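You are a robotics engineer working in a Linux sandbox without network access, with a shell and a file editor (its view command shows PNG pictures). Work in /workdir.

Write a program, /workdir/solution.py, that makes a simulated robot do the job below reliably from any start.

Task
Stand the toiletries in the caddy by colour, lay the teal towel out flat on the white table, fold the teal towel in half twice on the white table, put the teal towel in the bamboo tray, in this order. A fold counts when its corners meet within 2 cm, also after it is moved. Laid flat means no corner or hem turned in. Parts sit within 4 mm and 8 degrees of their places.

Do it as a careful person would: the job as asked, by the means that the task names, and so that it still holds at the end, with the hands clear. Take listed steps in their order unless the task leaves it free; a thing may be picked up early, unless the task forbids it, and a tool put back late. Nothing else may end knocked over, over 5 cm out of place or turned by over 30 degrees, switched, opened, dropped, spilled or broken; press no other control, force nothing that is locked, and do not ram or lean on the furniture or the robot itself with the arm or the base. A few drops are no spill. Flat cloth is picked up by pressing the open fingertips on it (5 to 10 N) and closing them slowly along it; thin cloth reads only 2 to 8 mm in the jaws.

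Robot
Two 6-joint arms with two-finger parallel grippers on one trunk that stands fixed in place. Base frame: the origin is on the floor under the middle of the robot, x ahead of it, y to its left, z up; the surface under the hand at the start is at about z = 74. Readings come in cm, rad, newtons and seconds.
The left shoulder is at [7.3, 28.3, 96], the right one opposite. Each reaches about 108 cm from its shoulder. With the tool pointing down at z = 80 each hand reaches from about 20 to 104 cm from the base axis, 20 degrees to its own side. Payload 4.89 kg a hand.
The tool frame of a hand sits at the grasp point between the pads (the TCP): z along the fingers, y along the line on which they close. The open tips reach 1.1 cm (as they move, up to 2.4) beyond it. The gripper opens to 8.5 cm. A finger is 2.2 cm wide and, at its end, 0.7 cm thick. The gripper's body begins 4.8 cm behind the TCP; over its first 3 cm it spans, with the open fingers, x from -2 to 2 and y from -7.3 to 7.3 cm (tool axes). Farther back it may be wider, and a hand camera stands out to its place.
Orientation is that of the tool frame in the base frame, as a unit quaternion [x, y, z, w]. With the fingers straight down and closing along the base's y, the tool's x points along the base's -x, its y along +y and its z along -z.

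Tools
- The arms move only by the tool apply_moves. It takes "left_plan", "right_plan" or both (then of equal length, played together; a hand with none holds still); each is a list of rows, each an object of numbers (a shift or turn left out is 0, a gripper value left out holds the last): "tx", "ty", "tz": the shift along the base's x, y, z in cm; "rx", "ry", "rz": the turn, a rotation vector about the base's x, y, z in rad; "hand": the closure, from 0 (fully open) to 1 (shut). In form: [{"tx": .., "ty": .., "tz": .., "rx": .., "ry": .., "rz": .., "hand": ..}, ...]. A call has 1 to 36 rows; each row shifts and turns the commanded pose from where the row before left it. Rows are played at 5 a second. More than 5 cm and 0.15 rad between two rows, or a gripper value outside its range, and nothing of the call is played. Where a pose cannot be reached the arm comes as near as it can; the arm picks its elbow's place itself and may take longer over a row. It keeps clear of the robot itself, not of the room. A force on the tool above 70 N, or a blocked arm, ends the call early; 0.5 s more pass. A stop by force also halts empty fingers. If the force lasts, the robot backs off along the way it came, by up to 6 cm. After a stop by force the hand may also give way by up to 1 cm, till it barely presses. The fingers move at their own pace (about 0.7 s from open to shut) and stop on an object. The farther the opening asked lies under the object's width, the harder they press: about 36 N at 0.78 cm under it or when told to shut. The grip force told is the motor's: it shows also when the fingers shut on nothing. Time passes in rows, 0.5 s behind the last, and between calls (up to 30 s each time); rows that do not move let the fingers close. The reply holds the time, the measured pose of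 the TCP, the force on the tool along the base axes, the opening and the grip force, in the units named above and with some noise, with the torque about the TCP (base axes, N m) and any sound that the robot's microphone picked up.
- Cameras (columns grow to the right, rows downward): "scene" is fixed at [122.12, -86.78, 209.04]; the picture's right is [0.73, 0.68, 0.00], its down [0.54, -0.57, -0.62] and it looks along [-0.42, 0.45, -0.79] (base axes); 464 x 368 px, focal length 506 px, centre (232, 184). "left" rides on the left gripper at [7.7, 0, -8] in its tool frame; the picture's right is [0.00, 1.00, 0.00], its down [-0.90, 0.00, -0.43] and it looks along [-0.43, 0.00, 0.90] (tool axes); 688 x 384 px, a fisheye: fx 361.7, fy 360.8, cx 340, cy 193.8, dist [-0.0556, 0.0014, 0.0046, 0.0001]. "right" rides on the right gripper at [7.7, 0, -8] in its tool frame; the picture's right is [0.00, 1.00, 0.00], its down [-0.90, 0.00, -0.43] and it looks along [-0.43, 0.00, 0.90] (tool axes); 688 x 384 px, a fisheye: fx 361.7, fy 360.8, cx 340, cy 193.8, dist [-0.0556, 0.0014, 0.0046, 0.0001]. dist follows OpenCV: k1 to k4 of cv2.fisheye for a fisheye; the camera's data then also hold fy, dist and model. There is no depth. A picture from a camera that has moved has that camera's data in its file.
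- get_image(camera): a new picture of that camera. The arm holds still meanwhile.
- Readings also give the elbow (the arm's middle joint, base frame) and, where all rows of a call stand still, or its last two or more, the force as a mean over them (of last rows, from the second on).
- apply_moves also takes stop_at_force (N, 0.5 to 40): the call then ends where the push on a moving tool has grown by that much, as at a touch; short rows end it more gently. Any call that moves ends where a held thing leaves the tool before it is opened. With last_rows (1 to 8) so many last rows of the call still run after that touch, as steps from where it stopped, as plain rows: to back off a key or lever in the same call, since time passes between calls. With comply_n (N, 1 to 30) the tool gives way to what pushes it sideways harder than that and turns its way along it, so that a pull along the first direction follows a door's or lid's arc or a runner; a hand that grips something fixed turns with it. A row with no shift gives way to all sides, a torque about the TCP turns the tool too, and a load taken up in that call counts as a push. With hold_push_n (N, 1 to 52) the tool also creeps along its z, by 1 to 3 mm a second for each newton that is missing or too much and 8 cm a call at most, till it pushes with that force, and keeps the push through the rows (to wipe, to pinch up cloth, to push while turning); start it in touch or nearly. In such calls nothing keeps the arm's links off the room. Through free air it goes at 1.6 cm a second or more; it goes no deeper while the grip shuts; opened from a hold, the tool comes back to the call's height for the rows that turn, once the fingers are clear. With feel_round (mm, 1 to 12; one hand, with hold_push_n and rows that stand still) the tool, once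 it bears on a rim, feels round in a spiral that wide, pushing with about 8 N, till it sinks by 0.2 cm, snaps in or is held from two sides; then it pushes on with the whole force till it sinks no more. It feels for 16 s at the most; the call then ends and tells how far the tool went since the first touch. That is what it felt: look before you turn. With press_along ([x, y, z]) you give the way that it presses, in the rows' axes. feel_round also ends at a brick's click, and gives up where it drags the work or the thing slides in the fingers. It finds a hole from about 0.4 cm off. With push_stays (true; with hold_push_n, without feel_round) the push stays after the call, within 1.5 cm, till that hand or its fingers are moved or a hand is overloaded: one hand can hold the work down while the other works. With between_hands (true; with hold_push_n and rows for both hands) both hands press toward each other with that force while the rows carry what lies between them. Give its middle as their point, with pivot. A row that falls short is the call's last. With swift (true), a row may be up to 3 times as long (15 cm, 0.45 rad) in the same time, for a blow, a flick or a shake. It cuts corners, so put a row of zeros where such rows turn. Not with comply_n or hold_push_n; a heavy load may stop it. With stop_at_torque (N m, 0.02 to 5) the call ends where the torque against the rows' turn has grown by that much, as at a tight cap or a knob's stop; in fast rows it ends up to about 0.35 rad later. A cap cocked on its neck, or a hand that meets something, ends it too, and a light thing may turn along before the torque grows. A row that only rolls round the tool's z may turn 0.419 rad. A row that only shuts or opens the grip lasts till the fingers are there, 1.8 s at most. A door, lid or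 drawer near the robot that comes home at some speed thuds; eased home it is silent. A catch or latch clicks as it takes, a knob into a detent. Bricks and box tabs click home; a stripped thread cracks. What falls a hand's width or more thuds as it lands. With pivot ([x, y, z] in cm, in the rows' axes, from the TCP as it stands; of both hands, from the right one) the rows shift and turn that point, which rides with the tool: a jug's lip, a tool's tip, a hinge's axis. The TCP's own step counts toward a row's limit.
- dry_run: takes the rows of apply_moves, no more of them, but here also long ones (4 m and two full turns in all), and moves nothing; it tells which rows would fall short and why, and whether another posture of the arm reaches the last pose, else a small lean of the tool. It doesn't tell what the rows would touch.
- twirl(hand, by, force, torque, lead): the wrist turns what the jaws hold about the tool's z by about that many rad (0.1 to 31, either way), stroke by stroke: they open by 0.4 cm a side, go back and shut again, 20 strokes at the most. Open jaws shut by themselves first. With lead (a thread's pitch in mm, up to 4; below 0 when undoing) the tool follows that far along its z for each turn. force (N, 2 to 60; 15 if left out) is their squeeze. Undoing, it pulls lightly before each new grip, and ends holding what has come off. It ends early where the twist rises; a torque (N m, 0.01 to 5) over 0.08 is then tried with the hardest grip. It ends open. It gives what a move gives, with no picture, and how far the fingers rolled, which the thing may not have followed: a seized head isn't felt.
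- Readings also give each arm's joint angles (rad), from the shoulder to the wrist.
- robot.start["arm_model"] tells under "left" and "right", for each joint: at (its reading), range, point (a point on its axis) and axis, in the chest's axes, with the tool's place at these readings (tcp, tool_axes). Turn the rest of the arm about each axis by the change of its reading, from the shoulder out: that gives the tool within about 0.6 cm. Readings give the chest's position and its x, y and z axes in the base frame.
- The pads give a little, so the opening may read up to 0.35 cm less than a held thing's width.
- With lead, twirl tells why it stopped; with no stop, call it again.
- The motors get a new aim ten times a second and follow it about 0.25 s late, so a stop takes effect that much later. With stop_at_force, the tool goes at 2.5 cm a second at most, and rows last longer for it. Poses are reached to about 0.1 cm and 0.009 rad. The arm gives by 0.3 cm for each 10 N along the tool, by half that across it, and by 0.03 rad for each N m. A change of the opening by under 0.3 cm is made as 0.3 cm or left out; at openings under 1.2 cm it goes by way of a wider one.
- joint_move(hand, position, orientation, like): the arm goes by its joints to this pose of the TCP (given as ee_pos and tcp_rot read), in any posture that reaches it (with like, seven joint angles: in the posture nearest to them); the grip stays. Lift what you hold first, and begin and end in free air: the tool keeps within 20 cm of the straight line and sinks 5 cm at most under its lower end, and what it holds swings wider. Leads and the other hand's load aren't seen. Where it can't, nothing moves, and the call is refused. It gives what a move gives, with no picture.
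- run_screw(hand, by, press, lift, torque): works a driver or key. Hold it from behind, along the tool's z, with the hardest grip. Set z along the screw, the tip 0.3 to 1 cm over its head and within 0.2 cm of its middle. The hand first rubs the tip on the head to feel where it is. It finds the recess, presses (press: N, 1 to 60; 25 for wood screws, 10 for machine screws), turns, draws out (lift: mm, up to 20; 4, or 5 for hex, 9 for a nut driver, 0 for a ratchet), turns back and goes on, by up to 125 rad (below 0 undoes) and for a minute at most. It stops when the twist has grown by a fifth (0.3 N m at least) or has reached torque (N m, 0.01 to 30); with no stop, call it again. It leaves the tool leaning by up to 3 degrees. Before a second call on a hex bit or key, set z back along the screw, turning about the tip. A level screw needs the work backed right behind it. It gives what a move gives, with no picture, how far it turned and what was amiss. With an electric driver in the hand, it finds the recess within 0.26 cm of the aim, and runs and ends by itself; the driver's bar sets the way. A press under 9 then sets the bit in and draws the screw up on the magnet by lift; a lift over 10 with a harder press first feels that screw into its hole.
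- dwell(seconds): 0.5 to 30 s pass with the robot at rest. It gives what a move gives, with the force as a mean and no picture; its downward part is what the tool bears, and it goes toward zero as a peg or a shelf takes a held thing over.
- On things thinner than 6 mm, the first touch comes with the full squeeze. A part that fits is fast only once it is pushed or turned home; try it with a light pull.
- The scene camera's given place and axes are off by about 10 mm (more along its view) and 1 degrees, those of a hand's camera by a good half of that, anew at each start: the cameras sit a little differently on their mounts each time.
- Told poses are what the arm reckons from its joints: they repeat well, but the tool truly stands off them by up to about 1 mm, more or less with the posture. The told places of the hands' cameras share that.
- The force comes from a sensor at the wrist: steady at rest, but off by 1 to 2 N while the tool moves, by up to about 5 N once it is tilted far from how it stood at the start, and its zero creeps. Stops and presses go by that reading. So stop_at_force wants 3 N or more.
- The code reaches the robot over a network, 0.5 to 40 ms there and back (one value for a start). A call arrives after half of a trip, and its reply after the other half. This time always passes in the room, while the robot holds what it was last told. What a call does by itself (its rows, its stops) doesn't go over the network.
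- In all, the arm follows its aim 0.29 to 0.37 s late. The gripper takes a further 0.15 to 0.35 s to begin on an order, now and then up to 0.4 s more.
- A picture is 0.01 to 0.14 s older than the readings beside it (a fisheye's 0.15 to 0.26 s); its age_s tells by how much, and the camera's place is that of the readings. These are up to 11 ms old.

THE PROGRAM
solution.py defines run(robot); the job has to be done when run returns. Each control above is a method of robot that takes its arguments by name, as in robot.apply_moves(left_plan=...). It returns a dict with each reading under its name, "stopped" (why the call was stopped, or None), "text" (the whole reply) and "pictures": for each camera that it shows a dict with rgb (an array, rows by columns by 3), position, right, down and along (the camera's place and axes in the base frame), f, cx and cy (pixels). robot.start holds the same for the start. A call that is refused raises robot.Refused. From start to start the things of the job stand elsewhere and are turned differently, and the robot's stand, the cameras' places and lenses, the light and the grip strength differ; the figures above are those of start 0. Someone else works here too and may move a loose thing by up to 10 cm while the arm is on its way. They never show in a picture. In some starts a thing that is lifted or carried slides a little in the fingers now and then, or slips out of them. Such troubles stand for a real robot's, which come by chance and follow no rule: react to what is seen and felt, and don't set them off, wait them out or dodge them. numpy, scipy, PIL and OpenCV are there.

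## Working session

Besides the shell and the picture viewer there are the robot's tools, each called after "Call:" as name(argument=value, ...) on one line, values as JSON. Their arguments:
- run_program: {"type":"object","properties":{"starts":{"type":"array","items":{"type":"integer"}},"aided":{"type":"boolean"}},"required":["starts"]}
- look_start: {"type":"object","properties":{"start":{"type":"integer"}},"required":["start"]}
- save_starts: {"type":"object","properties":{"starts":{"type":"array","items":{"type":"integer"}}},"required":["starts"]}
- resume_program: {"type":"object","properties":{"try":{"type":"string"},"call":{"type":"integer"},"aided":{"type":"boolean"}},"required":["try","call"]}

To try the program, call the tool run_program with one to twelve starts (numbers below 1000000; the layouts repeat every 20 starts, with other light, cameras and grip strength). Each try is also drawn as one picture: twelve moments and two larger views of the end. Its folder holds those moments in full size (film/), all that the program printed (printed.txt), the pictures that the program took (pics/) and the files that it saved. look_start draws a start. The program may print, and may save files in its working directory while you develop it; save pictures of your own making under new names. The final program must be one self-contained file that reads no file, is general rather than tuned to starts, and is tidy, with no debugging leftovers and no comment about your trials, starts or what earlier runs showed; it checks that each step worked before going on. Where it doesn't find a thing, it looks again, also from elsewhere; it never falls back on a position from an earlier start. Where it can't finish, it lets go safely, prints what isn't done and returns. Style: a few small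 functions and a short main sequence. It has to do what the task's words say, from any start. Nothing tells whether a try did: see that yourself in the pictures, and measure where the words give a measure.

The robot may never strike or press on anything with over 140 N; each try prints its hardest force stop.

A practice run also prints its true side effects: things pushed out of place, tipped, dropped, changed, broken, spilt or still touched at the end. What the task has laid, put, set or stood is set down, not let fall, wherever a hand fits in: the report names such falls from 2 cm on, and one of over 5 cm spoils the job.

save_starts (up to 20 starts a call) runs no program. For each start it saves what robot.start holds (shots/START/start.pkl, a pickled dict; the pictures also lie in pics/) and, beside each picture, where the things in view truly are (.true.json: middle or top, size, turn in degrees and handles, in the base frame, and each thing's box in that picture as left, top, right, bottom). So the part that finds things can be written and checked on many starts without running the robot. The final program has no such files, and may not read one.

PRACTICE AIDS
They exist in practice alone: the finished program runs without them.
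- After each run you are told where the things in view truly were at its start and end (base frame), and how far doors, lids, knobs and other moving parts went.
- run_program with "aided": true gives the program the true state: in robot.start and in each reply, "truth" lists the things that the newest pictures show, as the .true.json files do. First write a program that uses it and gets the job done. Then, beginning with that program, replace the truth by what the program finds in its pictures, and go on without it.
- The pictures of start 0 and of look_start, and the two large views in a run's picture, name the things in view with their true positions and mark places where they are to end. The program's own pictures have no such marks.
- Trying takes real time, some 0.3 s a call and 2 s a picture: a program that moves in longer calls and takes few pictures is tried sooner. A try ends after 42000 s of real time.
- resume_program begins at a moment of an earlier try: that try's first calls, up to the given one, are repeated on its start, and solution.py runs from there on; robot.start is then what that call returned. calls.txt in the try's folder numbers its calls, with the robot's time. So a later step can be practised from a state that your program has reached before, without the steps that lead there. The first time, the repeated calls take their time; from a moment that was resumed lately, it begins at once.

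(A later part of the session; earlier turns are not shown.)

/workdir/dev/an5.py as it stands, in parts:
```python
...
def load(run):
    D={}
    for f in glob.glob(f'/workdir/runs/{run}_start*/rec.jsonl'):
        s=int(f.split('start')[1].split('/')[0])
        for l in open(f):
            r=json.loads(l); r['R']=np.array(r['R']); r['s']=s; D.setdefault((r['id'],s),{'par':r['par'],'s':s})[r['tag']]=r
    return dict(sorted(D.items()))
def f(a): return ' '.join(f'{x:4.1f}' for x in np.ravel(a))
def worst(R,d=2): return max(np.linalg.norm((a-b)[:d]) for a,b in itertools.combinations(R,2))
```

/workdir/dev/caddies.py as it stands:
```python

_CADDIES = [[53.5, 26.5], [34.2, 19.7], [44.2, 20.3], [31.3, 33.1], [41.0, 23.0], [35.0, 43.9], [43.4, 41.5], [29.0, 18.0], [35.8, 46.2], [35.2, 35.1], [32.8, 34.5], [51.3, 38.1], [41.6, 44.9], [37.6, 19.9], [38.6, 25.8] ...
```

```bash
cd /workdir; cat src/f_towel.py src/g_cloth.py
```

```text
# ---------------------------------------------------------------- seeing the towel

TOWEL = np.array([27.5, 41.0])
CLOTH_Z = TABLE_Z + 0.4
CELL = 0.2
WATCHING = {LEFT: posed([52, 17], 114, 0, 0.35), RIGHT: posed([66, -17], 112, 0, 0.2)}


def table_view(arms, camera, view=None):
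    """A picture in which all that the other arm and the tall things cover counts as not seen."""
    view = view or arms.look(camera)
    posts = np.vstack(list(arms.room.posts.values()))
    posts = posts[posts[:, 3] > TABLE_Z + 3]
    balls = [np.c_[posts[:, :2], TABLE_Z + share * (posts[:, 3] - TABLE_Z - posts[:, 2] / 2), posts[:, 2] * 1.2]
             for share in (0.4, 0.6, 0.8, 1)]
    balls += [part[0] + [0, 0, 0, 1.5] for hand in BOTH
              for part in arm_shape(hand, arms.pose[hand], OPEN)[hand == camera:2]]
    for *middle, radius in np.vstack(balls):
        if (middle - view.position) @ view.axes[2] > 0:
            size = 1.1 * view.picture["f"] * radius / norm(middle - view.position)
            cv2.circle(view.clear, view.project(middle).astype(int).tolist(), int(size) + 1, 0, -1)
    return view


class Cloth:
    """The towel as it shows from above: the cells that it covers, its outline (anticlockwise) and its corners."""

    def __init__(self, room, views, z):
        self.origin, self.z = room.low - 5, z
        points = lifted(grid(self.origin, room.high + 5, CELL), z)
        votes = weights = best = 0
        for view in views:
            rays = view.position - points
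            sight = view.sample(view.clear, points) * rays[..., 2] / norm(rays)
            weight = sight ** 6 / norm(rays) ** 2
            votes, weights = votes + weight * view.sample(view.colour("teal"), points), weights + weight
            best = np.maximum(best, sight)
        covered = ndimage.gaussian_filter(votes / (weights + 1e-12), 1) > 0.5
        covered = cv2.morphologyEx(covered.astype(np.uint8), cv2.MORPH_OPEN, np.ones((3, 3)))
        lines = cv2.findContours(covered, cv2.RETR_EXTERNAL, cv2.CHAIN_APPROX_NONE)[0]
        line = max(lines, key=cv2.contourArea, default=np.zeros((1, 1, 2), np.int32))
        self.area = cv2.contourArea(line) * CELL ** 2
        self.mask = cv2.drawContours(0 * covered, [line], 0, 1, -1)
        self.sight = ndimage.minimum_filter(best, 9)[line[:, 0, 1], line[:, 0, 0]]
        self.outline = ndimage.gaussian_filter1d(self.origin + CELL * line[:, 0, ::-1], 1, axis=0, mode="wrap")
        self.middle = self.origin + CELL * np.argwhere(self.mask).mean(0)
        back, ahead = (np.roll(self.outline, steps, 0) - self.outline for steps in (14, -14))
        self.angles = (heading(back) - heading(ahead)) % (2 * np.pi)
        self.inward = unit(heading(ahead) + self.angles / 2)
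        self.corners = np.nonzero((self.angles == ndimage.minimum_filter1d(self.angles, 25, mode="wrap"))
                                  & (self.angles < 2.4))[0]

    def between(self, first, last):
        """The outline from one of its points on to another."""
        return np.roll(self.outline, -first, 0)[:(last - first) % len(self.outline) + 1]

    def bulge(self, first, last):
        """How far the outline strays from the straight line between two of its points."""
        part = self.between(first, last) - self.outline[first]
        return np.abs(turned(part, -heading(part[-1]))[:, 1]).max()

    def rectangle(self):
        """The four corners, if the outline has just four straight sides that meet squarely; else None."""
        four = np.sort(sorted(self.corners, key=lambda k: self.angles[k])[:4])
        if len(four) < 4 or max(self.bulge(a, b) for a, b in zip(four, np.roll(four, -1))) > 1.3:
            return None
        corners = self.outline[four] - 0.25 * self.inward[four]
        directions = heading(np.roll(corners, -1, 0) - corners)
        square = np.abs(wrap(directions - np.roll(directions, 1) - np.pi / 2)).max() < 0.16
        return corners if square and np.abs(self.angles[four] - np.pi / 2).max() < 0.45 else None

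    def drift(self, view, xy):
        """How far the cloth round xy lies from where it was seen, and the area that does not match even so."""
        first = np.round((xy - self.origin) / CELL).astype(int)
        points = self.origin + CELL * (first + grid([-60, -60], [61, 61], 1))
        seen = evidence([view], "teal", lifted(points, self.z)).astype(np.float32)
        known = np.pad(self.mask, 68)[first[0]:first[0] + 137, first[1]:first[1] + 137]
        fits = cv2.matchTemplate(2 * known.astype(np.float32) - 1, seen, cv2.TM_CCORR)
        shifts = -CELL * grid([-8, -8], [9, 9], 1)
        misses = (np.abs(seen).sum() - fits) / 2 * CELL ** 2 + 0.8 * norm(shifts)
        return shifts.reshape(-1, 2)[misses.argmin()], misses.min()


def see_towel(arms, z=CLOTH_Z):
    """Look the table over from above, till the whole outline of the towel has been seen steeply."""
    room = arms.room
    arms.travel(WATCHING)
    arms.grip(BOTH, [OPEN])
    views = [table_view(arms, hand) for hand in BOTH]
    spots = list(room.low + TABLE_SIZE * [[0.25, 0.25], [0.25, 0.7], [0.7, 0.25], [0.7, 0.7]])
    for _ in range(7):
        cloth = Cloth(room, views, z)
        log("   cloth", len(views), round(cloth.area), round(cloth.sight.min(), 2))  #D
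        if cloth.area > 100 and cloth.sight.min() > 0.75:
            break
        spot = cloth.outline[cloth.sight.argmin()] if cloth.area > 100 or not spots else spots.pop(0)
        hand = LEFT if spot[1] > 0 else RIGHT
        views.append(table_view(arms, hand, arms.inspect(hand, lifted(spot, TABLE_Z), 42 + len(views), 0, 0.3)))
    if cloth.area < 100:
        raise Trouble("the towel is not to be seen")
    return cloth


def sides(corners):
    return norm(np.roll(corners, -1, 0) - corners)


# ---------------------------------------------------------------- holding cloth

PINCH = 4.6          # the opening with which the fingertips are set on the cloth
LOW = TABLE_Z + 0.9  # fingertips that hold cloth just off the table
HOVER = TABLE_Z + 9
ARMS_APART = 0.5


def way_gaps(arms, hand, ways, width):
    """The least clearance along each of many ways."""
    return arms.room.clearance(hand, ways.reshape(-1, 6), width).reshape(ways.shape[:2]).min(1)


def variants(xy, heights, yaw):
    """Ways that take the fingertips through these heights, with the hand turned by half turns and leaning."""
    return np.array([posed(xy, heights, wrap(yaw, np.pi) + flip * np.pi, pitch)
                     for flip in (0, 1, -1) for pitch in (0, 0.15, -0.15, 0.3, -0.3)])


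def assign(arms, grips, width, choices=BOTH):
    """All clear ways to give each grip, an array of ways to choose from, a hand and one of them; best first."""
    found = []
    for hands in itertools.permutations(choices, len(grips)):
        short = []
        for hand, ways in zip(hands, grips):
            gaps = np.minimum(way_gaps(arms, hand, ways, width), 2.0)
            costs = 4 * np.abs(ways[:, 0, 4]) + 0.15 * np.abs(ways[:, :, 3]).max(1)
            costs += 0.004 * norm(ways[:, :, :2] - [20, 42 * SIDE[hand]]).max(1)
            short.append([(gaps[k], costs[k], ways[k]) for k in np.argsort(costs) if gaps[k] > 0.3])
        for choice in itertools.product(*short):
            gaps, costs, ways = zip(*choice)
            ways = dict(zip(hands, ways))
            gap = min(*gaps, arms_gap(*(ways.get(hand, ASIDE[hand]) for hand in BOTH), width).min() - ARMS_APART)
            found += [(sum(costs) - gap, ways)] if gap > 0.3 else []
    return [ways for _, ways in sorted(found, key=lambda entry: entry[0])]


def pinch(arms, cloth, poses, opening=PINCH, force=7, leeway=25):
    """Press the open fingertips on the cloth and close them slowly along it, if it still lies as it was seen.

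    Returns whether all of these hands then hold it.
    """
    hands = list(poses)
    arms.travel({hand: at_height(poses[hand], HOVER) if hand in poses else ASIDE[hand] for hand in BOTH},
                floor=HOVER + 3, width=opening)
    drifts = [cloth.drift(table_view(arms, hand), poses[hand][:2]) for hand in hands]
    log("   drift", [(d[0].round(1).tolist(), round(d[1])) for d in drifts])  #D
    if max(miss for _, miss in drifts) > leeway:
        return False
    for hand, (shift, _) in zip(hands, drifts):
        pose = poses[hand] + posed(shift)
        arms.move({hand: [at_height(pose, HOVER - 2)]})
        arms.move({hand: [at_height(pose, TABLE_Z + 0.7)]}, step=0.5, stop_at_force=4)
    closing = [opening] * 3 + list(np.linspace(opening, 0, int(2 * opening) + 1)) + [0]
    arms.grip(hands, closing, hold_push_n=force, press_along=[0, 0, -1])
    log("   pinch", [(hand, round(arms.pose[hand][2], 1), arms.width(hand)) for hand in hands])  #D
    if not arms.reply["stopped"]:
        arms.move({hand: [raised(arms.pose[hand], 1.5)] for hand in hands}, step=0.8)
        if holds_cloth(arms, hands):
            return True
    release(arms, hands, opening, (0, 0))
    return False


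def holds_cloth(arms, hands):
    return all(0.12 < arms.width(hand) < 3 for hand in hands)


def release(arms, hands, opening=PINCH, smooth=None):
    """Open and rise. To smooth the pinched fold out, the fingertips bear on it as they part and slide this way."""
    widths = list(np.linspace(1.2, opening + 0.6, int(opening) + 2))
    if smooth is not None:
        arms.grip(hands, [0] * 4 + widths, smooth, hold_push_n=3, press_along=[0, 0, -1])
    arms.grip(hands, widths if smooth is None else widths[-1:])
    arms.move({hand: way_out(arms.pose[hand]) for hand in hands}, step=2.0)


def way_out(pose):
    """Back along the fingers, then up, the roll undone."""
    back = np.r_[-tool_axes(pose)[:, 2], 0, 0, 0]
    return [pose + back, pose + 2 * back, pose + 3.5 * back, (pose + 3.5 * back) * [1, 1, 1, 1, 1, 0] + posed([0, 0], 5.5)]


def stretch(arms, most=2.5):
    """Draw the hands apart till the cloth between them is taut."""
    apart = posed(unit(heading(arms.pose[LEFT] - arms.pose[RIGHT])))
    span = norm((arms.pose[LEFT] - arms.pose[RIGHT])[:2])  #D
    arms.move({hand: [arms.pose[hand] + most * SIDE[hand] * apart] for hand in BOTH}, step=0.12, stop_at_force=4)
    log("   stretch", span, norm((arms.pose[LEFT] - arms.pose[RIGHT])[:2]), (arms.force(RIGHT) - arms.force(LEFT)) @ apart[:3] / 2)  #D


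# ---------------------------------------------------------------- laying the towel out

def free_stretches(room, hang, breadth):
    """Rows of start, direction, extra pull and merit, for drawing hanging cloth out over the table."""
    starts = grid(room.low + 3, room.high, 2.5).reshape(-1, 2)
    starts = starts[(room.free_gap(starts) > 4) & (starts[:, 0] < 85) & (np.abs(starts[:, 1]) < 40)]
    angles, found = np.arange(-np.pi, np.pi, np.pi / 12), []
    for extra in (10, 5, 1):
        swept = grid([-1, -0.5], [hang + extra + 4.1, 0.51], np.array([(hang + extra + 5) / 10, 1 / 8]))
        swept = np.array([turned(swept.reshape(-1, 2) * [1, breadth], angle) for angle in angles])
        gaps = room.free_gap(starts[:, None, None] + swept).min(2)
        i, j = np.nonzero(gaps > 1)
        middles = starts[i] + (extra + hang / 2) * unit(angles[j])
        merit = np.minimum(gaps[i, j], 4) + 0.1 * extra - 0.08 * norm(middles - [56, -3])
        found.append(np.c_[starts[i], angles[j], np.full(len(i), extra), merit])
    return np.vstack(found)


def drawing_ways(poses, options, hang, heights, roll):
    """Ways, by option and hand, that lift the cloth, bring it over the start, turning as one, and draw it out.

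    The fingertips' heights are those after the lift, over the start, and at the end. With roll, they trail.
    """
    going, drawing = np.array([[0, 1 / 3, 2 / 3, 1, 1, 1, 1], [0, 0, 0, 0, 0.4, 0.75, 1]])
    rolling = going - 0.35 * (drawing == 1)
    here, starts, turns = poses[:, :2].mean(0), options[:, None, :2], going * options[:, 5:]
    pulls = (hang + options[:, 3:4]) * unit(options[:, 2])
    middles = here + going[:, None] * (starts - here) + drawing[:, None] * pulls[:, None]
    z = np.interp(going + drawing, [0, 1, 2], heights)
    ways = [posed(middles + norm(pose[:2] - here) * unit(heading(pose[:2] - here) + turns), z, pose[3] + turns, pose[4],
                  roll * rolling * np.sin(pose[3] + options[:, 5:] - options[:, 2:3])) for pose in poses]
    return np.stack(ways, 1)


def plan_drawing(arms, poses, options, facing, period, roll, hang, heights):
    """The ways for the best of these stretches that the hands can follow from their poses, or None.

    Without turning, the hands would have to draw toward facing, give or take period.
    """
    room, hands, leaning = arms.room, list(poses), np.array([0, 0.2, 0.4, 0.6, 0.36, 0.15, 0]) * (not roll)
    turns = wrap(options[:, 2] - facing, period)
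    options = np.c_[options, turns][np.argsort(0.5 * np.abs(turns) - options[:, 4])][:4000]
    best = -np.inf, None
    for first in range(0, len(options), 100):
        ways = drawing_ways(np.array(list(poses.values())), options[first:first + 100], hang, heights, roll)
        under = np.linspace(ways[:, 0, 1:3, :2], ways[:, -1, 1:3, :2], 5, axis=1).reshape(len(ways), 10, 2)
        clear = room.post_gap(lifted(lifted(under, TABLE_Z + 7), 3)) > 1
        for k, hand in enumerate(hands):
            leans = np.array([ways[:, k] + posed([0, 0], pitch=sense * leaning) for sense in (0, 1, -1)])
            gaps = np.minimum(way_gaps(arms, hand, np.concatenate(leans), 1).reshape(3, -1), [[2], [1.9], [1.9]])
            ways[:, k] = leans[gaps.argmax(0), np.arange(len(ways))]
            clear &= gaps.max(0) > 1
        for way in ways[clear][:8]:
            gap = arms.clearance(dict(zip(hands, way)), 1, ASIDE)
            best = max(best, (gap - first / 500, dict(zip(hands, way))), key=lambda plan: plan[0]) if gap > 0.3 else best
            if best[0] > 0.9 - first / 250:
                return best[1]
    return best[1]


def holds_to_try(cloth, let_go_at, tries):
    """Where to take the towel up next, best first: the corners, the length that will hang, and its breadth.

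    Best is a straight edge as long as one of the towel's own, by both of its ends. Failing that, the two
    ends of a diagonal, or else a single tip: from either, the towel falls open further.
    """
    found = []
    doubt = {k: 3 * max(cloth.angles[k] - 1.75, 0) + 1.5 * max(1.3 - cloth.angles[k], 0)
             + 1.5 * (norm(let_go_at - cloth.outline[k]) < 7).any() for k in cloth.corners}
    for a, b in itertools.permutations(cloth.corners, 2):
        length, bulge = norm(cloth.outline[a] - cloth.outline[b]), cloth.bulge(a, b)
        for edge, other in (TOWEL, TOWEL[::-1]):
            if -3.5 < length - edge < 1.5 and bulge < 3 and cloth.area > 380:
                found.append((10 - doubt[a] - doubt[b] - bulge - 0.6 * abs(length - edge), (a, b), other - 3, edge))
        if a < b and length > norm(TOWEL) - 5 and tries % 4 != 3:
            found.append((4.5 - 0.5 * (doubt[a] + doubt[b]) - 0.3 * abs(length - norm(TOWEL)), (a, b), 24, length))
    for k in cloth.corners:
        far = norm(let_go_at - cloth.outline[k]).min() if len(let_go_at) else norm(cloth.outline[k] - cloth.middle)
        found.append((0.03 * far - 1 - 0.5 * abs(cloth.angles[k] - 1.5), (k,), norm(TOWEL) - 3, 18))
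    log("   holds", [(round(float(f[0]), 1), [cloth.outline[k].round(0).tolist() for k in f[1]]) for f in sorted(found, reverse=True)[:4]])  #D
    return [hold[1:] for hold in sorted(found, reverse=True)]


def plan_lay(arms, points, yaw, opening, drawing, choices=BOTH):
    """The poses that pinch the cloth at these points and the ways on from there by plan_drawing; or None."""
    grips = [variants(xy, (LOW, HOVER, drawing[-1][0]), yaw) for xy in points]
    for ways in assign(arms, grips, opening, choices)[:4]:
        poses = {hand: way[0] for hand, way in ways.items()}
        ways = plan_drawing(arms, poses, *drawing)
        log("   plan", np.round(points, 1).tolist(), ways and {h: np.r_[poses[h][3:], w[[3, 5]].ravel()].round(1).tolist() for h, w in ways.items()}, ways and round(arms.clearance(ways, 1, ASIDE), 1))  #D
        if ways:
            return poses, ways
    return None


def lay(arms, cloth, poses, ways, opening, force=7, smooth=0.6, leeway=25):
    """Pinch the cloth, lift it till it hangs, draw it out and let go. Returns whether it was held throughout."""
    hands = list(ways)
    if not pinch(arms, cloth, poses, opening, force, leeway):
        return False
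    stopped = arms.move({hand: ways[hand][:4] for hand in hands}, step=2.5)
    if len(hands) == 2 and holds_cloth(arms, hands):
        stretch(arms)
    arms.robot.dwell(seconds=1.5)
    DEBUG(arms, "   hangs", hands)  #D
    stopped = arms.move({hand: ways[hand][4:] + posed((arms.pose[hand] - ways[hand][3])[:2]) for hand in hands}, step=2.0) or stopped
    held = holds_cloth(arms, hands)
    log("   widths", [arms.width(hand) for hand in hands], stopped)  #D
    DEBUG(arms, "   down", hands)  #D
    way = ways[hands[0]]
    release(arms, hands, opening, None if smooth is None else smooth * unit(heading(way[-1] - way[3])))
    return held


def spread(arms, cloth, let_go_at, tries):
    """Take the towel up and draw it out over the table once. Returns where the hands let go of it."""
    for corners, hang, breadth in holds_to_try(cloth, let_go_at, tries):
        points = [cloth.outline[k] + (1.9 + max(1.5 - cloth.angles[k], 0)) * cloth.inward[k] for k in corners]
        yaw = heading(points[1] - points[0] if len(points) == 2 else cloth.inward[corners[0]])
        facing, period = yaw - np.pi / 2 * (len(points) - 1), 2 * np.pi if breadth in TOWEL else np.pi
        plan = plan_lay(arms, points, yaw, PINCH, (free_stretches(arms.room, hang, breadth), facing, period, 0, hang,
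                                                   (LOW + 12, LOW + hang + 1.5, LOW)))
        if plan:
            lay(arms, cloth, *plan, PINCH, leeway=25 if cloth.area > 450 else 50)
            return np.array([arms.pose[hand][:2] for hand in plan[0]])
    raise Trouble("there is no way to take the towel up")
```

```bash
cd /workdir; cat dev/main_x6.py dev/dbg.py dev/an5.py dev/an6.py dev/vw.py; wc dev/caddies.py
```

```text
import json, pickle, gzip
def which():
    c = _S['T']['caddy']['centre']
    return int(np.argmin([norm(np.subtract(c[:2], p)) for p in _CADDIES]))
_X = {'on': False, 'u': 0.0, 'v': 1, 'order': [0, 1, 2, 3], 'id': '', 'par': {}}
def rec(tag, **more):
    t = _S['T']['teal towel']; C = towel_truth()[_X['order']]
    R = np.c_[turned(C[:, :2] - C[0, :2], -_X['u']) * [1, _X['v']], C[:, 2] - 74]
    log(tag, R.round(1).tolist(), t['lies_open'], t['top_z'], more or '')
    with open('rec.jsonl', 'a') as f: print(json.dumps(dict(id=_X['id'], call=_S['n'], tag=tag.strip(), R=R.round(2).tolist(), C=C.tolist(), u=float(_X['u']), open=t['lies_open'], top=t['top_z'], par=_X['par'], **more), default=lambda x: np.asarray(x).tolist()), file=f)
def keep(arms, view, hand, tag):
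    with gzip.open(f"v_{_X['id']}_{tag}.pkz", 'wb') as f: pickle.dump(dict(pic=view.picture, mount=arms.mount[hand], C=towel_truth()[_X['order']], pose=dict(arms.pose), tray=arms.room.tray), f)
def DEBUG(arms, tag, hands, **more):
    if _X['on']:
        v = arms.look(hands[0], 0.5); rec(_X['on'] + tag.strip(), w=[arms.width(h) for h in hands], **more); keep(arms, v, hands[0], _X['on'] + tag.strip())
def box(cloth):
    r = cloth.rectangle()
    if r is None: r = cv2.boxPoints(cv2.minAreaRect(cloth.outline.astype(np.float32))).astype(float)
    return r
def frame_of(corners, length):
    k = min(range(2), key=lambda k: abs(sides(corners)[[k, k + 2]].mean() - length))
    a, b, c, d = np.roll(corners, -k, 0)
    return (a + d) / 2, (b + c) / 2, (a + b) / 2, (c + d) / 2
def fold_b(arms, cloth, length, stage, Q):
    opening = Q['opening']
    p, q, m, n = frame_of(box(cloth), length); e = unit(heading(n - m)); u = unit(heading(q - p))
    points = [m + Q['inset'] * e, n - Q['inset'] * e] if norm(n - m) > 18 else [(m + n) / 2]
    hang = norm(q - p) / 2 - opening / 2 + 0.5; z = LOW + hang + 2
    options = free_stretches(arms.room, hang + 3, norm(n - m)); options = options[options[:, 3] > 3]; options[:, 3] = 5; options[:, 4] -= 0.1 * norm(options[:, :2] - (m + n) / 2)
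    if stage == 2:
        across = len(points) - 1; h = run_in(arms.room, across); goal = arms.room.tray[:2] - (TRAY_SIZE[across] / 2 + 3 + 0.7 * (hang + 3)) * unit(h)
        mid = options[:, :2] + 8 * unit(options[:, 2]); h1 = heading(goal - mid)
        options[:, 4] -= 0.6 * (np.abs(wrap(h1 - options[:, 2])) + np.abs(wrap(h - h1)))
    plan = plan_lay(arms, points, heading(u) + np.pi / 2, opening, (options, heading(u), np.pi, 1.1, hang, (z, z, TABLE_Z + 2.2)))
    if not plan: return None
    poses, ways = plan; hands = list(ways); w = ways[hands[0]]; d = unit(heading(w[-1] - w[3])); d0 = turned(d, w[0, 3] - w[3, 3])
    if 'teal towel' in _S['T']:
        C = towel_truth()[:, :2] - (m + n) / 2; o = _X['order']
        if stage == 1: _X.update(order=sorted(range(4), key=lambda k: (C[k] @ e > 0, C[k] @ d0 < 0)), u=heading(-d), v=1); _X['o1'] = _X['order']
        else:
            o = _X['o1']
            if C[o[0]] @ d0 < 0: o = o[2:] + o[:2]
            _X.update(order=[o[1], o[0], o[2], o[3]], u=heading(-d0), v=np.sign(turned(-d0, np.pi / 2) @ C.mean(0))); rec('2before', mid=float(C.mean(0) @ -d0)); _X['u'] = heading(-d)
    if not pinch(arms, cloth, poses, opening, Q['force'], 40): return False
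    arms.move({h: ways[h][:4] for h in hands}, step=2.5)
    if len(hands) == 2 and holds_cloth(arms, hands) and Q['stretch']: stretch(arms)
    ways = {h: ways[h] + posed((arms.pose[h] - ways[h][3])[:2]) for h in hands}
    for j, (roll, end, extra) in enumerate(Q['lays']):
        new = {}
        for h in hands:
            w = ways[h][3:].copy(); w[:, 5] = np.sign(w[0, 5]) * np.array([roll, roll, min(roll, 1.1), end]); w[:, :2] += np.outer([0, .4, .75, 1], (extra - 5) * d); w[-1, 2] -= 0.6 * (end == 0); new[h] = w
        if arms.clearance(new, 1, ASIDE) < 0.2: new = {h: ways[h][3:] for h in hands}; roll, end, extra = 1.1, 0.71, 5
        if j: arms.move({h: np.vstack([last[h][-2::-1], new[h][:1]]) for h in hands}, step=2.5)
        arms.robot.dwell(seconds=1.0); last = new
        if j == 0: DEBUG(arms, 'hang', hands)
        arms.move({h: new[h][1:] for h in hands}, step=1.5)
        DEBUG(arms, f'down{j}', hands, lay=(roll, end, extra))
    held = holds_cloth(arms, hands)
    release(arms, hands, 3.4 if end else opening)
    return held and d
def run_in(room, across):
    way = room.tray[2] + np.pi / 2 * across
    return way + np.pi * (unit(way) @ (room.tray[:2] - (room.low + room.high) / 2) < 0)
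def drag(arms, cloth, closed, across, P):
    room = arms.room; inset, opening = P['grip3']
    tray = find_tray(room, [arms.inspect(RIGHT, lifted(room.tray[:2], TABLE_Z), 40)]); room.tray = room.tray if tray is None else tray
    c = box(cloth); k = max(range(4), key=lambda k: unit(heading(c[k - 1] + c[k] - c[k - 2] - c[k - 3])) @ closed)
    front, back = (c[k - 1] + c[k]) / 2, (c[k - 2] + c[k - 3]) / 2; h0 = heading(front - back); length = norm(front - back); arm = 0.7 * length - inset
    h2 = run_in(room, across); half = TRAY_SIZE[across] / 2
    t0 = front - 0.7 * length * unit(h0); t1 = room.tray[:2] - (half + 3 + 0.7 * length) * unit(h2)
    h1 = h0 + wrap(heading(t1 - t0) - h0) * (norm(t1 - t0) > 3); h2 = h1 + wrap(h2 - h1); goal = room.tray[:2] + (length / 2 - inset) * unit(h2)
    z = 78; pts = [[*(t0 + arm * unit(h0)), LOW + 1, h0]] + [[*(t0 + arm * unit(a)), z, a] for a in np.linspace(h0, h1, 9)] + [[*(t1 + arm * unit(a)), z, a] for a in np.linspace(h1, h2, 9)]
    over = P['over']
    pts += [[*(t1 + (arm + 1) * unit(h2)), over, h2], [*(goal - 4 * unit(h2)), over, h2], [*goal, 77.5, h2]]; pts = np.array(pts)
    best = None
    for flip in (0, 1, -1, 2, -2):
        way = posed(pts[:, :2], pts[:, 2], pts[:, 3] + flip * np.pi); gap = min(arms.clearance({RIGHT: way}, 2, ASIDE), 2) - 0.01 * np.abs(way[:, 3]).max()
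        if best is None or gap > best[0]: best = gap, way
    gap, way = best; log('   dragplan', round(gap, 1), way[[0, 9, 18, -1]].round(1).tolist())
    if gap < 0.3: return None
    _X['u'] = h0 + np.pi
    if 'teal towel' in _S['T']: rec('3before', turns=[h1 - h0, h2 - h1])
    if not pinch(arms, cloth, {RIGHT: way[0]}, opening, 9, 70): return False
    DEBUG(arms, 'pinched', [RIGHT]); arms.move({RIGHT: way[1:19]}, step=2.0); _X['u'] = h2 + np.pi; DEBUG(arms, 'runin', [RIGHT])
    arms.move({RIGHT: way[19:]}, step=1.5); DEBUG(arms, 'in', [RIGHT])
    release(arms, [RIGHT], opening, (0, 0) if P['smooth3'] else None)
    return unit(h2)
def close_ups(arms, cloth, f):
    C = towel_truth()[_X['order']]; c = C[:2 if f == 1 else 4].mean(0); hand = LEFT if c[1] > 0 else RIGHT; yaw = heading(cloth.middle - c[:2])
    arms.travel({h: ASIDE[h] for h in BOTH if h != hand})
    for k, (turn, pitch, distance) in enumerate(((0, -0.4, 24), (0, 0.3, 22))[:1 if f == 1 else 2]):
        keep(arms, arms.inspect(hand, c, distance, wrap(yaw + turn), pitch, floor=80), hand, f'{f}close{k}')
def params(i):
    pick = lambda j, opts: opts[np.random.default_rng(j).permutation(36)[i % 36] % len(opts)]
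    finals = ((1.1, 0.7, 5), (1.1, 0, 5), (1.1, 0.7, 3)); others = ((0, 0, 5), (0.7, 0.5, 5), (1.35, 0.7, 5), (0.7, 0, 3), (1.35, 0.7, 3), (1.1, 0.7, 8))
    return dict(X=pick(0, (1, 1, 1, 0)),
                Q1=dict(opening=4.6, force=7, inset=1.8, stretch=1, lays=[pick(1, others), pick(2, finals)]),
                Q2=dict(opening=pick(3, (6, 7.5)), force=pick(4, (7, 11)), inset=pick(10, (1.8, 2.4)), stretch=pick(11, (0, 1)), lays=[pick(5, others), pick(6, finals)]),
                grip3=pick(7, ((3, 6), (4, 7.5), (2, 4.6))), over=pick(8, (79.5, 81)), smooth3=pick(9, (0, 1)))
def cycle(arms, i):
    let_go_at = np.zeros((0, 2)); P = params(i); _X.update(on=False, id=i, par=P); log('PAR', i, P)
    for tries in range(9):
        cloth = see_towel(arms); r = cloth.rectangle(); log('SEEN', _S['T']['teal towel']['lies_open'], None if r is None else sides(r))
        if r is not None and (np.sort(sides(r)) > np.repeat(TOWEL, 2) - 1.0 - 0.8 * (tries > 3)).all(): break
        let_go_at = spread(arms, cloth, let_go_at, tries)
    else: return
    u = None; _X['order'] = [0, 1, 2, 3]; rec('0done', box=sides(r).round(1), tries=tries)
    for f, z in ((1, 74.7), (2, 75.2), (3, 75.7)):
        _X['on'] = str(f)
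        for _ in range(2):
            v = fold_b(arms, cloth, TOWEL[P['X'] if f == 1 else 1 - P['X']], f, P[f'Q{f}']) if f < 3 else drag(arms, cloth, u, P['X'], P)
            cloth = see_towel(arms, z); rec(f'{f}done' if v is not False and v is not None else f'{f}failed', area=round(cloth.area), box=sides(box(cloth)).round(1), rect=cloth.rectangle() is not None)
            np.save(f'o_{i}_{f}.npy', cloth.outline)
            if v is not False: break
        if v is None or v is False: return
        u = v; close_ups(arms, cloth, f)
def run(robot):
    arms = Arms(robot, Room()); room = arms.room
    survey(arms); n = which()
    try: stand_toiletries(arms)
    except Trouble as e: log('TROUBLE', e)
    room.posts.pop("towel", None)
    for k in range(3):
        try: cycle(arms, n % 12 + 12 * k)
        except Trouble as e: log('TROUBLE', e); release(arms, BOTH)


# ---- dev only
import time as _time, traceback as _tb
np.set_printoptions(precision=2, suppress=True, linewidth=220)
_NAMES = {'teal': 'shampoo miniature', 'orange': 'shower gel miniature', 'purple': 'lotion miniature', 'yellow': 'after-sun miniature', 'pink': 'wrapped soap'}
_S = {'T': {}, 't': 0, 'n': 0, 't0': _time.time(), 'pic': 0}
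class _Spy:
    def __init__(s, r):
        s._r = r; s.start = r.start; s.Refused = r.Refused; s._note(r.start)
    def _note(s, rep):
        if isinstance(rep, dict):
            _S['t'] = rep.get('time', _S['t'])
            for t in rep.get('truth') or []: _S['T'].setdefault(t['name'], {}).update(t)
    def __getattr__(s, k):
        f = getattr(s._r, k)
        def g(*a, **kw):
            rep = f(*a, **kw); _S['n'] += 1; s._note(rep)
            if k == 'apply_moves' and rep.get('stopped') and 'stop_at_force' not in kw: log('!! stopped', rep['stopped'])
            return rep
        return g
def log(*a):
    with open('log.txt', 'a') as f: print(f"{_S['n']}/{_S['t']:.0f}", *[(np.round(x, 2) if isinstance(x, float) else [int(v) for v in x] if isinstance(x, list) and x and isinstance(x[0], np.integer) else x) for x in a], file=f)
def caddy_error(c):
    t = _S['T'].get('caddy')
    return t and np.r_[c[:2] - t['centre'][:2], np.degrees(wrap(c[2] - np.radians(t['yaw'])))]
def item_error(it):
    t = _S['T'].get(_NAMES[it.name])
    return t and (str(np.round(it.middle() - t['centre'], 2)) + (f" tilt{t['tilt']}" if t['tilt'] else ''))
def truth_offset(name):
    t, c = _S['T'].get(_NAMES[name]), _S['T'].get('caddy')
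    return t and c and (np.r_[turned(np.subtract(t['centre'][:2], c['centre'][:2]), -np.radians(c['yaw'])) - [PLACES[name], 0], t['foot_top_z'][0] - 74], t['tilt'], (t['yaw'] - c['yaw']) % 180 if name == 'pink' else '')
def towel_truth():
    t = _S['T'].get('teal towel')
    return t and np.array(t['own_corners'])
_run = run
def run(robot):
    try: _run(_Spy(robot))
    except Exception: log(_tb.format_exc()); print('EXC', _tb.format_exc()[-300:])
    log('wall', round(_time.time() - _S['t0']))
import json,glob,sys,numpy as np,itertools
np.set_printoptions(precision=1,suppress=True,linewidth=220)
def load(run):
    D={}
    for f in glob.glob(f'/workdir/runs/{run}_start*/rec.jsonl'):
        s=int(f.split('start')[1].split('/')[0])
        for l in open(f):
            r=json.loads(l); r['R']=np.array(r['R']); r['s']=s; D.setdefault((r['id'],s),{'par':r['par'],'s':s})[r['tag']]=r
    return dict(sorted(D.items()))
def f(a): return ' '.join(f'{x:4.1f}' for x in np.ravel(a))
def worst(R,d=2): return max(np.linalg.norm((a-b)[:d]) for a,b in itertools.combinations(R,2))
import sys; sys.path.insert(0,'/workdir/dev')
from an5 import *
D=load(sys.argv[1]); what=sys.argv[2]
def b1(r): R=r['R']; return f((R[1]-R[0])[:2])+' |'+f((R[3]-R[2])[:2])
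def b2(r): R=r['R']; return f(R[1:,0])+' |'+f(R[1:,1])
for (i,s),d in D.items():
    P=d['par']
    if what=='1' and '1down0' in d:
        print(f"{i:2} s{s} X{P['X']}",'H',b1(d['1hang']),f(d['1hang']['R'][[1,3],2]-d['1hang']['R'][[0,2],2]),*[f"{str(d[t].get('lay','')).replace(' ',''):13}{b1(d[t])}" for t in ('1down0','1down1','1done') if t in d], d.get('1done',{}).get('top'))
    if what=='2' and '2down0' in d:
        Q=P['Q2']; print(f"{i:2} s{s} X{P['X']} o{Q['opening']:3} f{Q['force']:2} i{Q['inset']} st{Q['stretch']}",f(d['2hang']['w']).ljust(9),'H',b2(d['2hang']),'|',f(d['2hang']['R'][:,2]),*[f"{str(d[t].get('lay','')).replace(' ',''):13}{b2(d[t])}" for t in ('2down0','2down1','2done') if t in d])
    if what=='3' and '3done' in d:
        b=d['3before']['R']
        print(f"{i:2} s{s} X{P['X']} {P['grip3']} ov{P['over']} sm{P['smooth3']}",f(d['3before']['turns']),f(d['3in']['w']),'B',b2(d['3before']),*[f" {t[1:4]} {f((d[t]['R']-b)[1:,0])} |{f((d[t]['R']-b)[1:,1])}" for t in ('3pinched','3runin','3done')], d['3done']['box'])
import sys,gzip,pickle,glob,numpy as np,cv2
sys.path.insert(0,'/workdir/dev')
import lib
run=sys.argv[1]; out=[]
for a in sys.argv[2:]:
    p=glob.glob(f'/workdir/runs/{run}_start*/v_{a}.pkz')[0]; d=pickle.load(gzip.open(p)); v=lib.View(d['pic'],d['mount'])
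    im=np.ascontiguousarray(d['pic']['rgb'][...,::-1])
    for k,c in enumerate(v.project(d['C'])): cv2.circle(im,tuple(int(x) for x in c),3,[(0,0,255),(0,200,255),(0,255,0),(255,0,255)][k],1)
    cv2.putText(im,a,(50,20),0,.6,(0,0,255),2); out.append(im)
while len(out)%2: out.append(out[0]*0)
cv2.imwrite('/workdir/dev/m.png',np.vstack([np.hstack(out[i:i+2]) for i in range(0,len(out),2)]))
  2  42 293 dev/caddies.py
```

```bash
cd /workdir; python dev/an6.py 014 2 | cut -c1-112; ls runs | tail -15; ls runs/014_start20 | head -70 | tr '\n' ' '
```

```text
 0 s20 X1 o  6 f 7 i2.4 st1  0.8  0.8 H  0.9  1.6  2.0 |-0.4 -1.0  1.0 |  2.4  2.2  2.6  6.6 [1.1,0.7,8]   1.1  
 1 s21 X1 o7.5 f11 i2.4 st0  0.8  0.8 H  0.7  5.8  6.3 |-0.2  0.1  0.2 |  3.2  3.6  5.1  8.1 [1.1,0.71,5]  1.1  
 2 s22 X1 o  6 f11 i2.4 st1  0.9  0.8 H  1.3  4.7  5.5 |-0.4 -2.2 -1.5 |  3.5  3.4  2.7  4.8 [1.1,0.71,5]  0.9  
 3 s23 X1 o  6 f 7 i2.4 st0  0.8  0.9 H  0.5  3.1  4.2 | 0.3 -0.4  0.6 |  3.4  3.6  2.5  5.6 [1.1,0.71,5]  0.8  
 4 s24 X0 o7.5 f 7 i1.8 st0  0.8      H  2.1  6.2  6.6 | 0.2  1.1  1.2 |  1.8  2.2  3.5  4.8 [0.7,0,3]     1.4  
 5 s25 X1 o  6 f 7 i1.8 st1  0.8  0.8 H  0.4  2.6  3.2 |-0.5 -0.7  1.4 |  2.2  1.8  2.1  6.2 [0.7,0,3]     2.2  
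 6 s26 X1 o7.5 f 7 i1.8 st1  0.8  0.9 H  2.1  5.1  5.9 |-0.3 -0.8  0.6 |  2.8  2.7  0.7  6.1 [1.1,0.71,5]  1.2  
 8 s28 X0 o7.5 f11 i2.4 st1  1.0      H  0.6  2.1  3.3 | 0.2  2.2  3.6 |  1.6  1.7  3.7  5.1 [0.7,0.5,5]   0.9 -
 9 s29 X1 o  6 f11 i2.4 st0  0.4  0.9 H  0.3  2.2  2.9 |-1.3 -1.2  1.2 |  2.4  0.3  0.3  4.4 [0.7,0.5,5]   4.7  
10 s30 X1 o  6 f11 i1.8 st0  0.8  0.4 H -8.8  1.4  3.1 |-11.1 -7.1 -1.6 |  2.0  0.3  0.8  3.1 [1.1,0.71,5] -5.7 
11 s31 X1 o  6 f 7 i2.4 st1  0.8  0.4 H  2.2  3.2  4.2 |-0.4 -1.7 -1.1 |  4.0  2.1  2.1  4.2 [0.7,0.5,5]   2.6  
12 s20 X1 o  6 f11 i1.8 st1  0.7  0.7 H  1.5  3.8  4.0 |-0.6 -0.1  1.0 |  2.1  1.7  1.8  3.9 [1.1,0.71,5]  1.2  
13 s21 X1 o7.5 f11 i1.8 st1  0.8  0.8 H  1.7  2.6  2.9 |-0.3 -1.4 -1.0 |  2.7  2.6  3.1  5.1 [1.35,0.7,3]  1.4  
14 s22 X1 o  6 f 7 i2.4 st1  0.8  0.6 H  1.4  3.9  3.7 |-1.3  0.1  1.0 |  2.0  0.3  4.0  6.0 [0,0,5]       4.4  
15 s23 X1 o  6 f 7 i2.4 st1  0.9  0.8 H  0.6  2.4  3.5 |-1.3 -2.3 -0.2 |  2.6  2.0  1.9  5.2 [1.1,0.71,5]  1.5  
16 s24 X0 o7.5 f 7 i2.4 st0  0.8      H  2.6  3.8  5.5 | 0.8  1.6  2.8 |  2.2  1.0  3.8  5.4 [1.1,0.7,8]   3.8  
17 s25 X0 o7.5 f 7 i1.8 st0  0.8      H  2.6  5.8  7.3 | 1.4 -3.8 -1.4 |  2.2  2.4  1.5  4.2 [0,0,5]       1.3  
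18 s26 X1 o7.5 f11 i2.4 st0  0.9  0.8 H  0.8  3.9  3.9 | 0.2 -1.9 -0.2 |  2.7  2.8  0.8  5.6 [0.7,0,3]     2.1  
19 s27 X1 o7.5 f11 i2.4 st1  0.8  1.0 H  1.5  2.4  4.8 |-0.0 -1.0  0.0 |  2.8  2.5  2.7  6.2 [0.7,0.5,5]   2.7  
20 s28 X0 o  6 f11 i1.8 st0  0.9      H  0.8  2.5  3.8 |-0.3 -1.1 -0.8 |  3.0  3.2  3.5  5.3 [1.35,0.7,5]  1.1  
21 s29 X1 o7.5 f11 i2.4 st1  0.9  0.9 H  1.5  4.3  5.2 | 0.2  0.0 -0.4 |  2.7  2.5  3.4  5.8 [1.1,0.71,5]  2.6  
22 s30 X1 o  6 f 7 i2.4 st0  0.7  0.8 H  0.6  3.1  4.9 |-0.8 -1.1  0.5 |  2.4  2.5  2.4  7.4 [1.1,0.71,5]  1.1  
24 s20 X0 o  6 f11 i2.4 st0  0.8      H  3.2  6.1  6.7 |-0.3 -1.8 -0.8 |  3.2  3.0  0.5  3.3 [0.7,0.5,5]   2.3  
25 s21 X1 o  6 f 7 i1.8 st1  0.7  0.7 H  1.0  4.7  5.3 | 0.1 -0.1  1.1 |  2.0  1.7  2.3  6.0 [1.1,0.71,5]  2.0  
26 s22 X1 o7.5 f 7 i2.4 st1  1.0  0.9 H  0.4  3.1  4.3 |-0.8 -1.1  0.2 |  2.9  2.9  2.9  5.0 [1.35,0.7,5]  1.1  
27 s23 X1 o  6 f 7 i1.8 st1  0.8  0.8 H  0.7  4.3  4.4 |-0.8 -3.0 -1.4 |  3.6  3.7  0.4  4.2 [1.1,0.71,5]  1.6  
28 s24 X1 o  6 f11 i1.8 st0  0.8      H  0.9  3.1  4.3 |-0.4  0.6  3.1 |  1.1  0.6  0.8  5.4 [0.7,0,3]     2.6  
29 s25 X1 o7.5 f11 i1.8 st1  0.8  0.8 H -1.6  2.7  3.9 |-2.4  0.3  0.2 |  2.8  0.4  3.2  5.3 [1.1,0.71,5]  4.4  
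30 s26 X0 o7.5 f11 i2.4 st0  0.9      H  2.9  6.1  6.9 | 0.6  1.2  1.7 |  2.0  2.0  2.8  3.9 [0,0,5]       2.1  
31 s27 X1 o  6 f 7 i1.8 st1  0.7  0.7 H  2.0  3.4  3.9 | 0.0 -0.1 -0.2 |  2.1  1.7  2.0  4.5 [1.1,0.71,5]  2.4  
32 s28 X1 o  6 f 7 i2.4 st0  0.8  0.8 H  1.3  3.4  4.3 |-0.3 -1.2 -1.0 |  3.6  1.8  2.0  4.1 [1.1,0.7,8]   4.8  
35 s31 X0 o7.5 f 7 i1.8 st0  0.9      H  0.7  2.8  4.6 | 0.5 -0.7  0.8 |  2.3  2.8  4.0  6.3 [0,0,5]       0.7  
013_start19
013_start8
013_start9
014_start20
014_start21
014_start22
014_start23
014_start24
014_start25
014_start26
014_start27
014_start28
014_start29
014_start30
014_start31
calls.txt film film.png log.txt o_0_1.npy o_0_2.npy o_0_3.npy o_12_1.npy o_12_2.npy o_12_3.npy o_24_1.npy o_24_2.npy o_24_3.npy pics printed.txt rec.jsonl solution.py v_0_1close0.pkz v_0_1down0.pkz v_0_1down1.pkz v_0_1hang.pkz v_0_2close0.pkz v_0_2close1.pkz v_0_2down0.pkz v_0_2down1.pkz v_0_2hang.pkz v_0_3close0.pkz v_0_3close1.pkz v_0_3in.pkz v_0_3pinched.pkz v_0_3runin.pkz v_12_1close0.pkz v_12_1down0.pkz v_12_1down1.pkz v_12_1hang.pkz v_12_2close0.pkz v_12_2close1.pkz v_12_2down0.pkz v_12_2down1.pkz v_12_2hang.pkz v_12_3close0.pkz v_12_3close1.pkz v_12_3in.pkz v_12_3pinched.pkz v_12_3runin.pkz v_24_1close0.pkz v_24_1down0.pkz v_24_1down1.pkz v_24_1hang.pkz v_24_2close0.pkz v_24_2close1.pkz v_24_2down0.pkz v_24_2down1.pkz v_24_2hang.pkz 
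```

```bash
cd /workdir; python dev/vw.py 014 20_2hang 20_2down1 20_2close0 20_2close1 20_1close0 13_2close0; python - <<'E'
import sys; sys.path.insert(0,'dev')
from an5 import *
D=load('014')
for (i,s),d in D.items():
    if '2down0' in d:
        P=d['par'];Q=P['Q2']; R=d['2down0']['R']; x=R[:,0]
        print(i,s,'X' if P['X'] else 'Y',Q['opening'],Q['force'],d['2down0']['lay'],'E %.1f asym %.1f %.1f lat'%((x[1]+x[2]-x[0]-x[3])/2,x[3]-x[0],x[2]-x[1]),f(R[1:,1]),'worst %.1f'%worst(R))
E
```

```text
0 20 X 6 7 [1.1, 0.7, 8] E 2.2 asym -1.3 0.9 lat -0.4 -1.0  1.0 worst 3.9
1 21 X 7.5 11 [1.1, 0.71, 5] E 1.8 asym -0.4 0.9 lat -0.3 -0.2  0.3 worst 2.5
2 22 X 6 11 [1.1, 0.71, 5] E 1.1 asym 1.6 2.1 lat -0.6 -2.3 -1.5 worst 3.8
3 23 X 6 7 [1.1, 0.71, 5] E 1.3 asym 0.5 1.7 lat  0.5 -0.0  0.9 worst 2.4
4 24 Y 7.5 7 [0.7, 0, 3] E 0.9 asym 2.6 1.7 lat -1.2 -1.1 -0.8 worst 3.3
5 25 X 6 7 [0.7, 0, 3] E 2.1 asym 0.6 0.4 lat -0.6 -0.6  1.2 worst 2.7
6 26 X 7.5 7 [1.1, 0.71, 5] E 3.0 asym 0.5 4.1 lat -0.6 -1.3  0.8 worst 5.4
8 28 Y 7.5 11 [0.7, 0.5, 5] E 0.4 asym 0.1 -0.9 lat  0.3  1.9  3.0 worst 3.0
9 29 X 6 11 [0.7, 0.5, 5] E 5.5 asym -0.8 0.7 lat -1.9 -2.0  1.8 worst 7.3
10 30 X 6 11 [1.1, 0.71, 5] E -0.0 asym -0.3 11.2 lat -11.2 -9.1 -0.6 worst 12.5
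11 31 X 6 7 [0.7, 0.5, 5] E 1.7 asym 3.3 1.6 lat -0.7 -1.4 -1.2 worst 4.4
12 20 X 6 11 [1.1, 0.71, 5] E 1.1 asym 1.4 1.2 lat -0.8 -0.1  0.8 worst 2.5
13 21 X 7.5 11 [1.35, 0.7, 3] E 1.2 asym 1.2 0.8 lat -0.3 -1.3 -0.6 worst 2.5
14 22 X 6 7 [0, 0, 5] E 2.5 asym 0.7 -3.2 lat -1.4  0.4  0.9 worst 4.6
15 23 X 6 7 [1.1, 0.71, 5] E 1.8 asym 0.1 0.6 lat -1.8 -2.6 -0.5 worst 3.3
16 24 Y 7.5 7 [1.1, 0.7, 8] E 2.3 asym 1.1 -2.0 lat -0.9 -0.2  1.3 worst 3.9
17 25 Y 7.5 7 [0, 0, 5] E 1.4 asym 2.4 2.7 lat -0.6 -5.8 -3.1 worst 7.0
18 26 X 7.5 11 [0.7, 0, 3] E 3.0 asym 2.2 4.0 lat -0.0 -1.6 -0.2 worst 6.3
19 27 X 7.5 11 [0.7, 0.5, 5] E 2.1 asym 2.2 1.0 lat -0.1 -1.2  0.2 worst 3.9
20 28 Y 6 11 [1.35, 0.7, 5] E 0.9 asym 0.9 0.6 lat -0.5 -1.5 -1.2 worst 2.2
21 29 X 7.5 11 [1.1, 0.71, 5] E 2.1 asym 1.3 0.3 lat -0.5 -0.7 -0.6 worst 3.0
22 30 X 6 7 [1.1, 0.71, 5] E 2.6 asym -2.1 0.9 lat -0.7 -0.9  1.0 worst 4.5
24 20 Y 6 11 [0.7, 0.5, 5] E 2.1 asym 4.5 4.2 lat -2.3 -4.4 -3.0 worst 7.8
25 21 X 6 7 [1.1, 0.71, 5] E 2.5 asym -0.3 0.8 lat  0.1 -0.0  1.3 worst 3.3
26 22 X 7.5 7 [1.35, 0.7, 5] E 1.2 asym 0.8 0.9 lat -1.0 -1.4  0.1 worst 2.4
27 23 X 6 7 [1.1, 0.71, 5] E 2.4 asym 2.9 4.4 lat -0.7 -2.8 -1.3 worst 6.7
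28 24 X 6 11 [0.7, 0, 3] E 3.0 asym 0.0 0.7 lat -0.6 -0.7  2.3 worst 4.5
29 25 X 7.5 11 [1.1, 0.71, 5] E 3.0 asym 0.1 -2.8 lat -2.0  0.3  0.3 worst 4.9
30 26 Y 7.5 11 [0, 0, 5] E 1.1 asym 3.6 1.6 lat -1.7 -1.8 -1.3 worst 4.1
31 27 X 6 7 [1.1, 0.71, 5] E 2.2 asym 1.0 0.6 lat -0.1 -0.2  0.2 worst 3.0
32 28 X 6 7 [1.1, 0.7, 8] E 2.9 asym 4.2 0.4 lat  1.7  1.0  0.9 worst 5.3
35 31 Y 7.5 7 [0, 0, 5] E 0.4 asym 0.4 -0.2 lat  0.4 -1.1  0.7 worst 1.8
```

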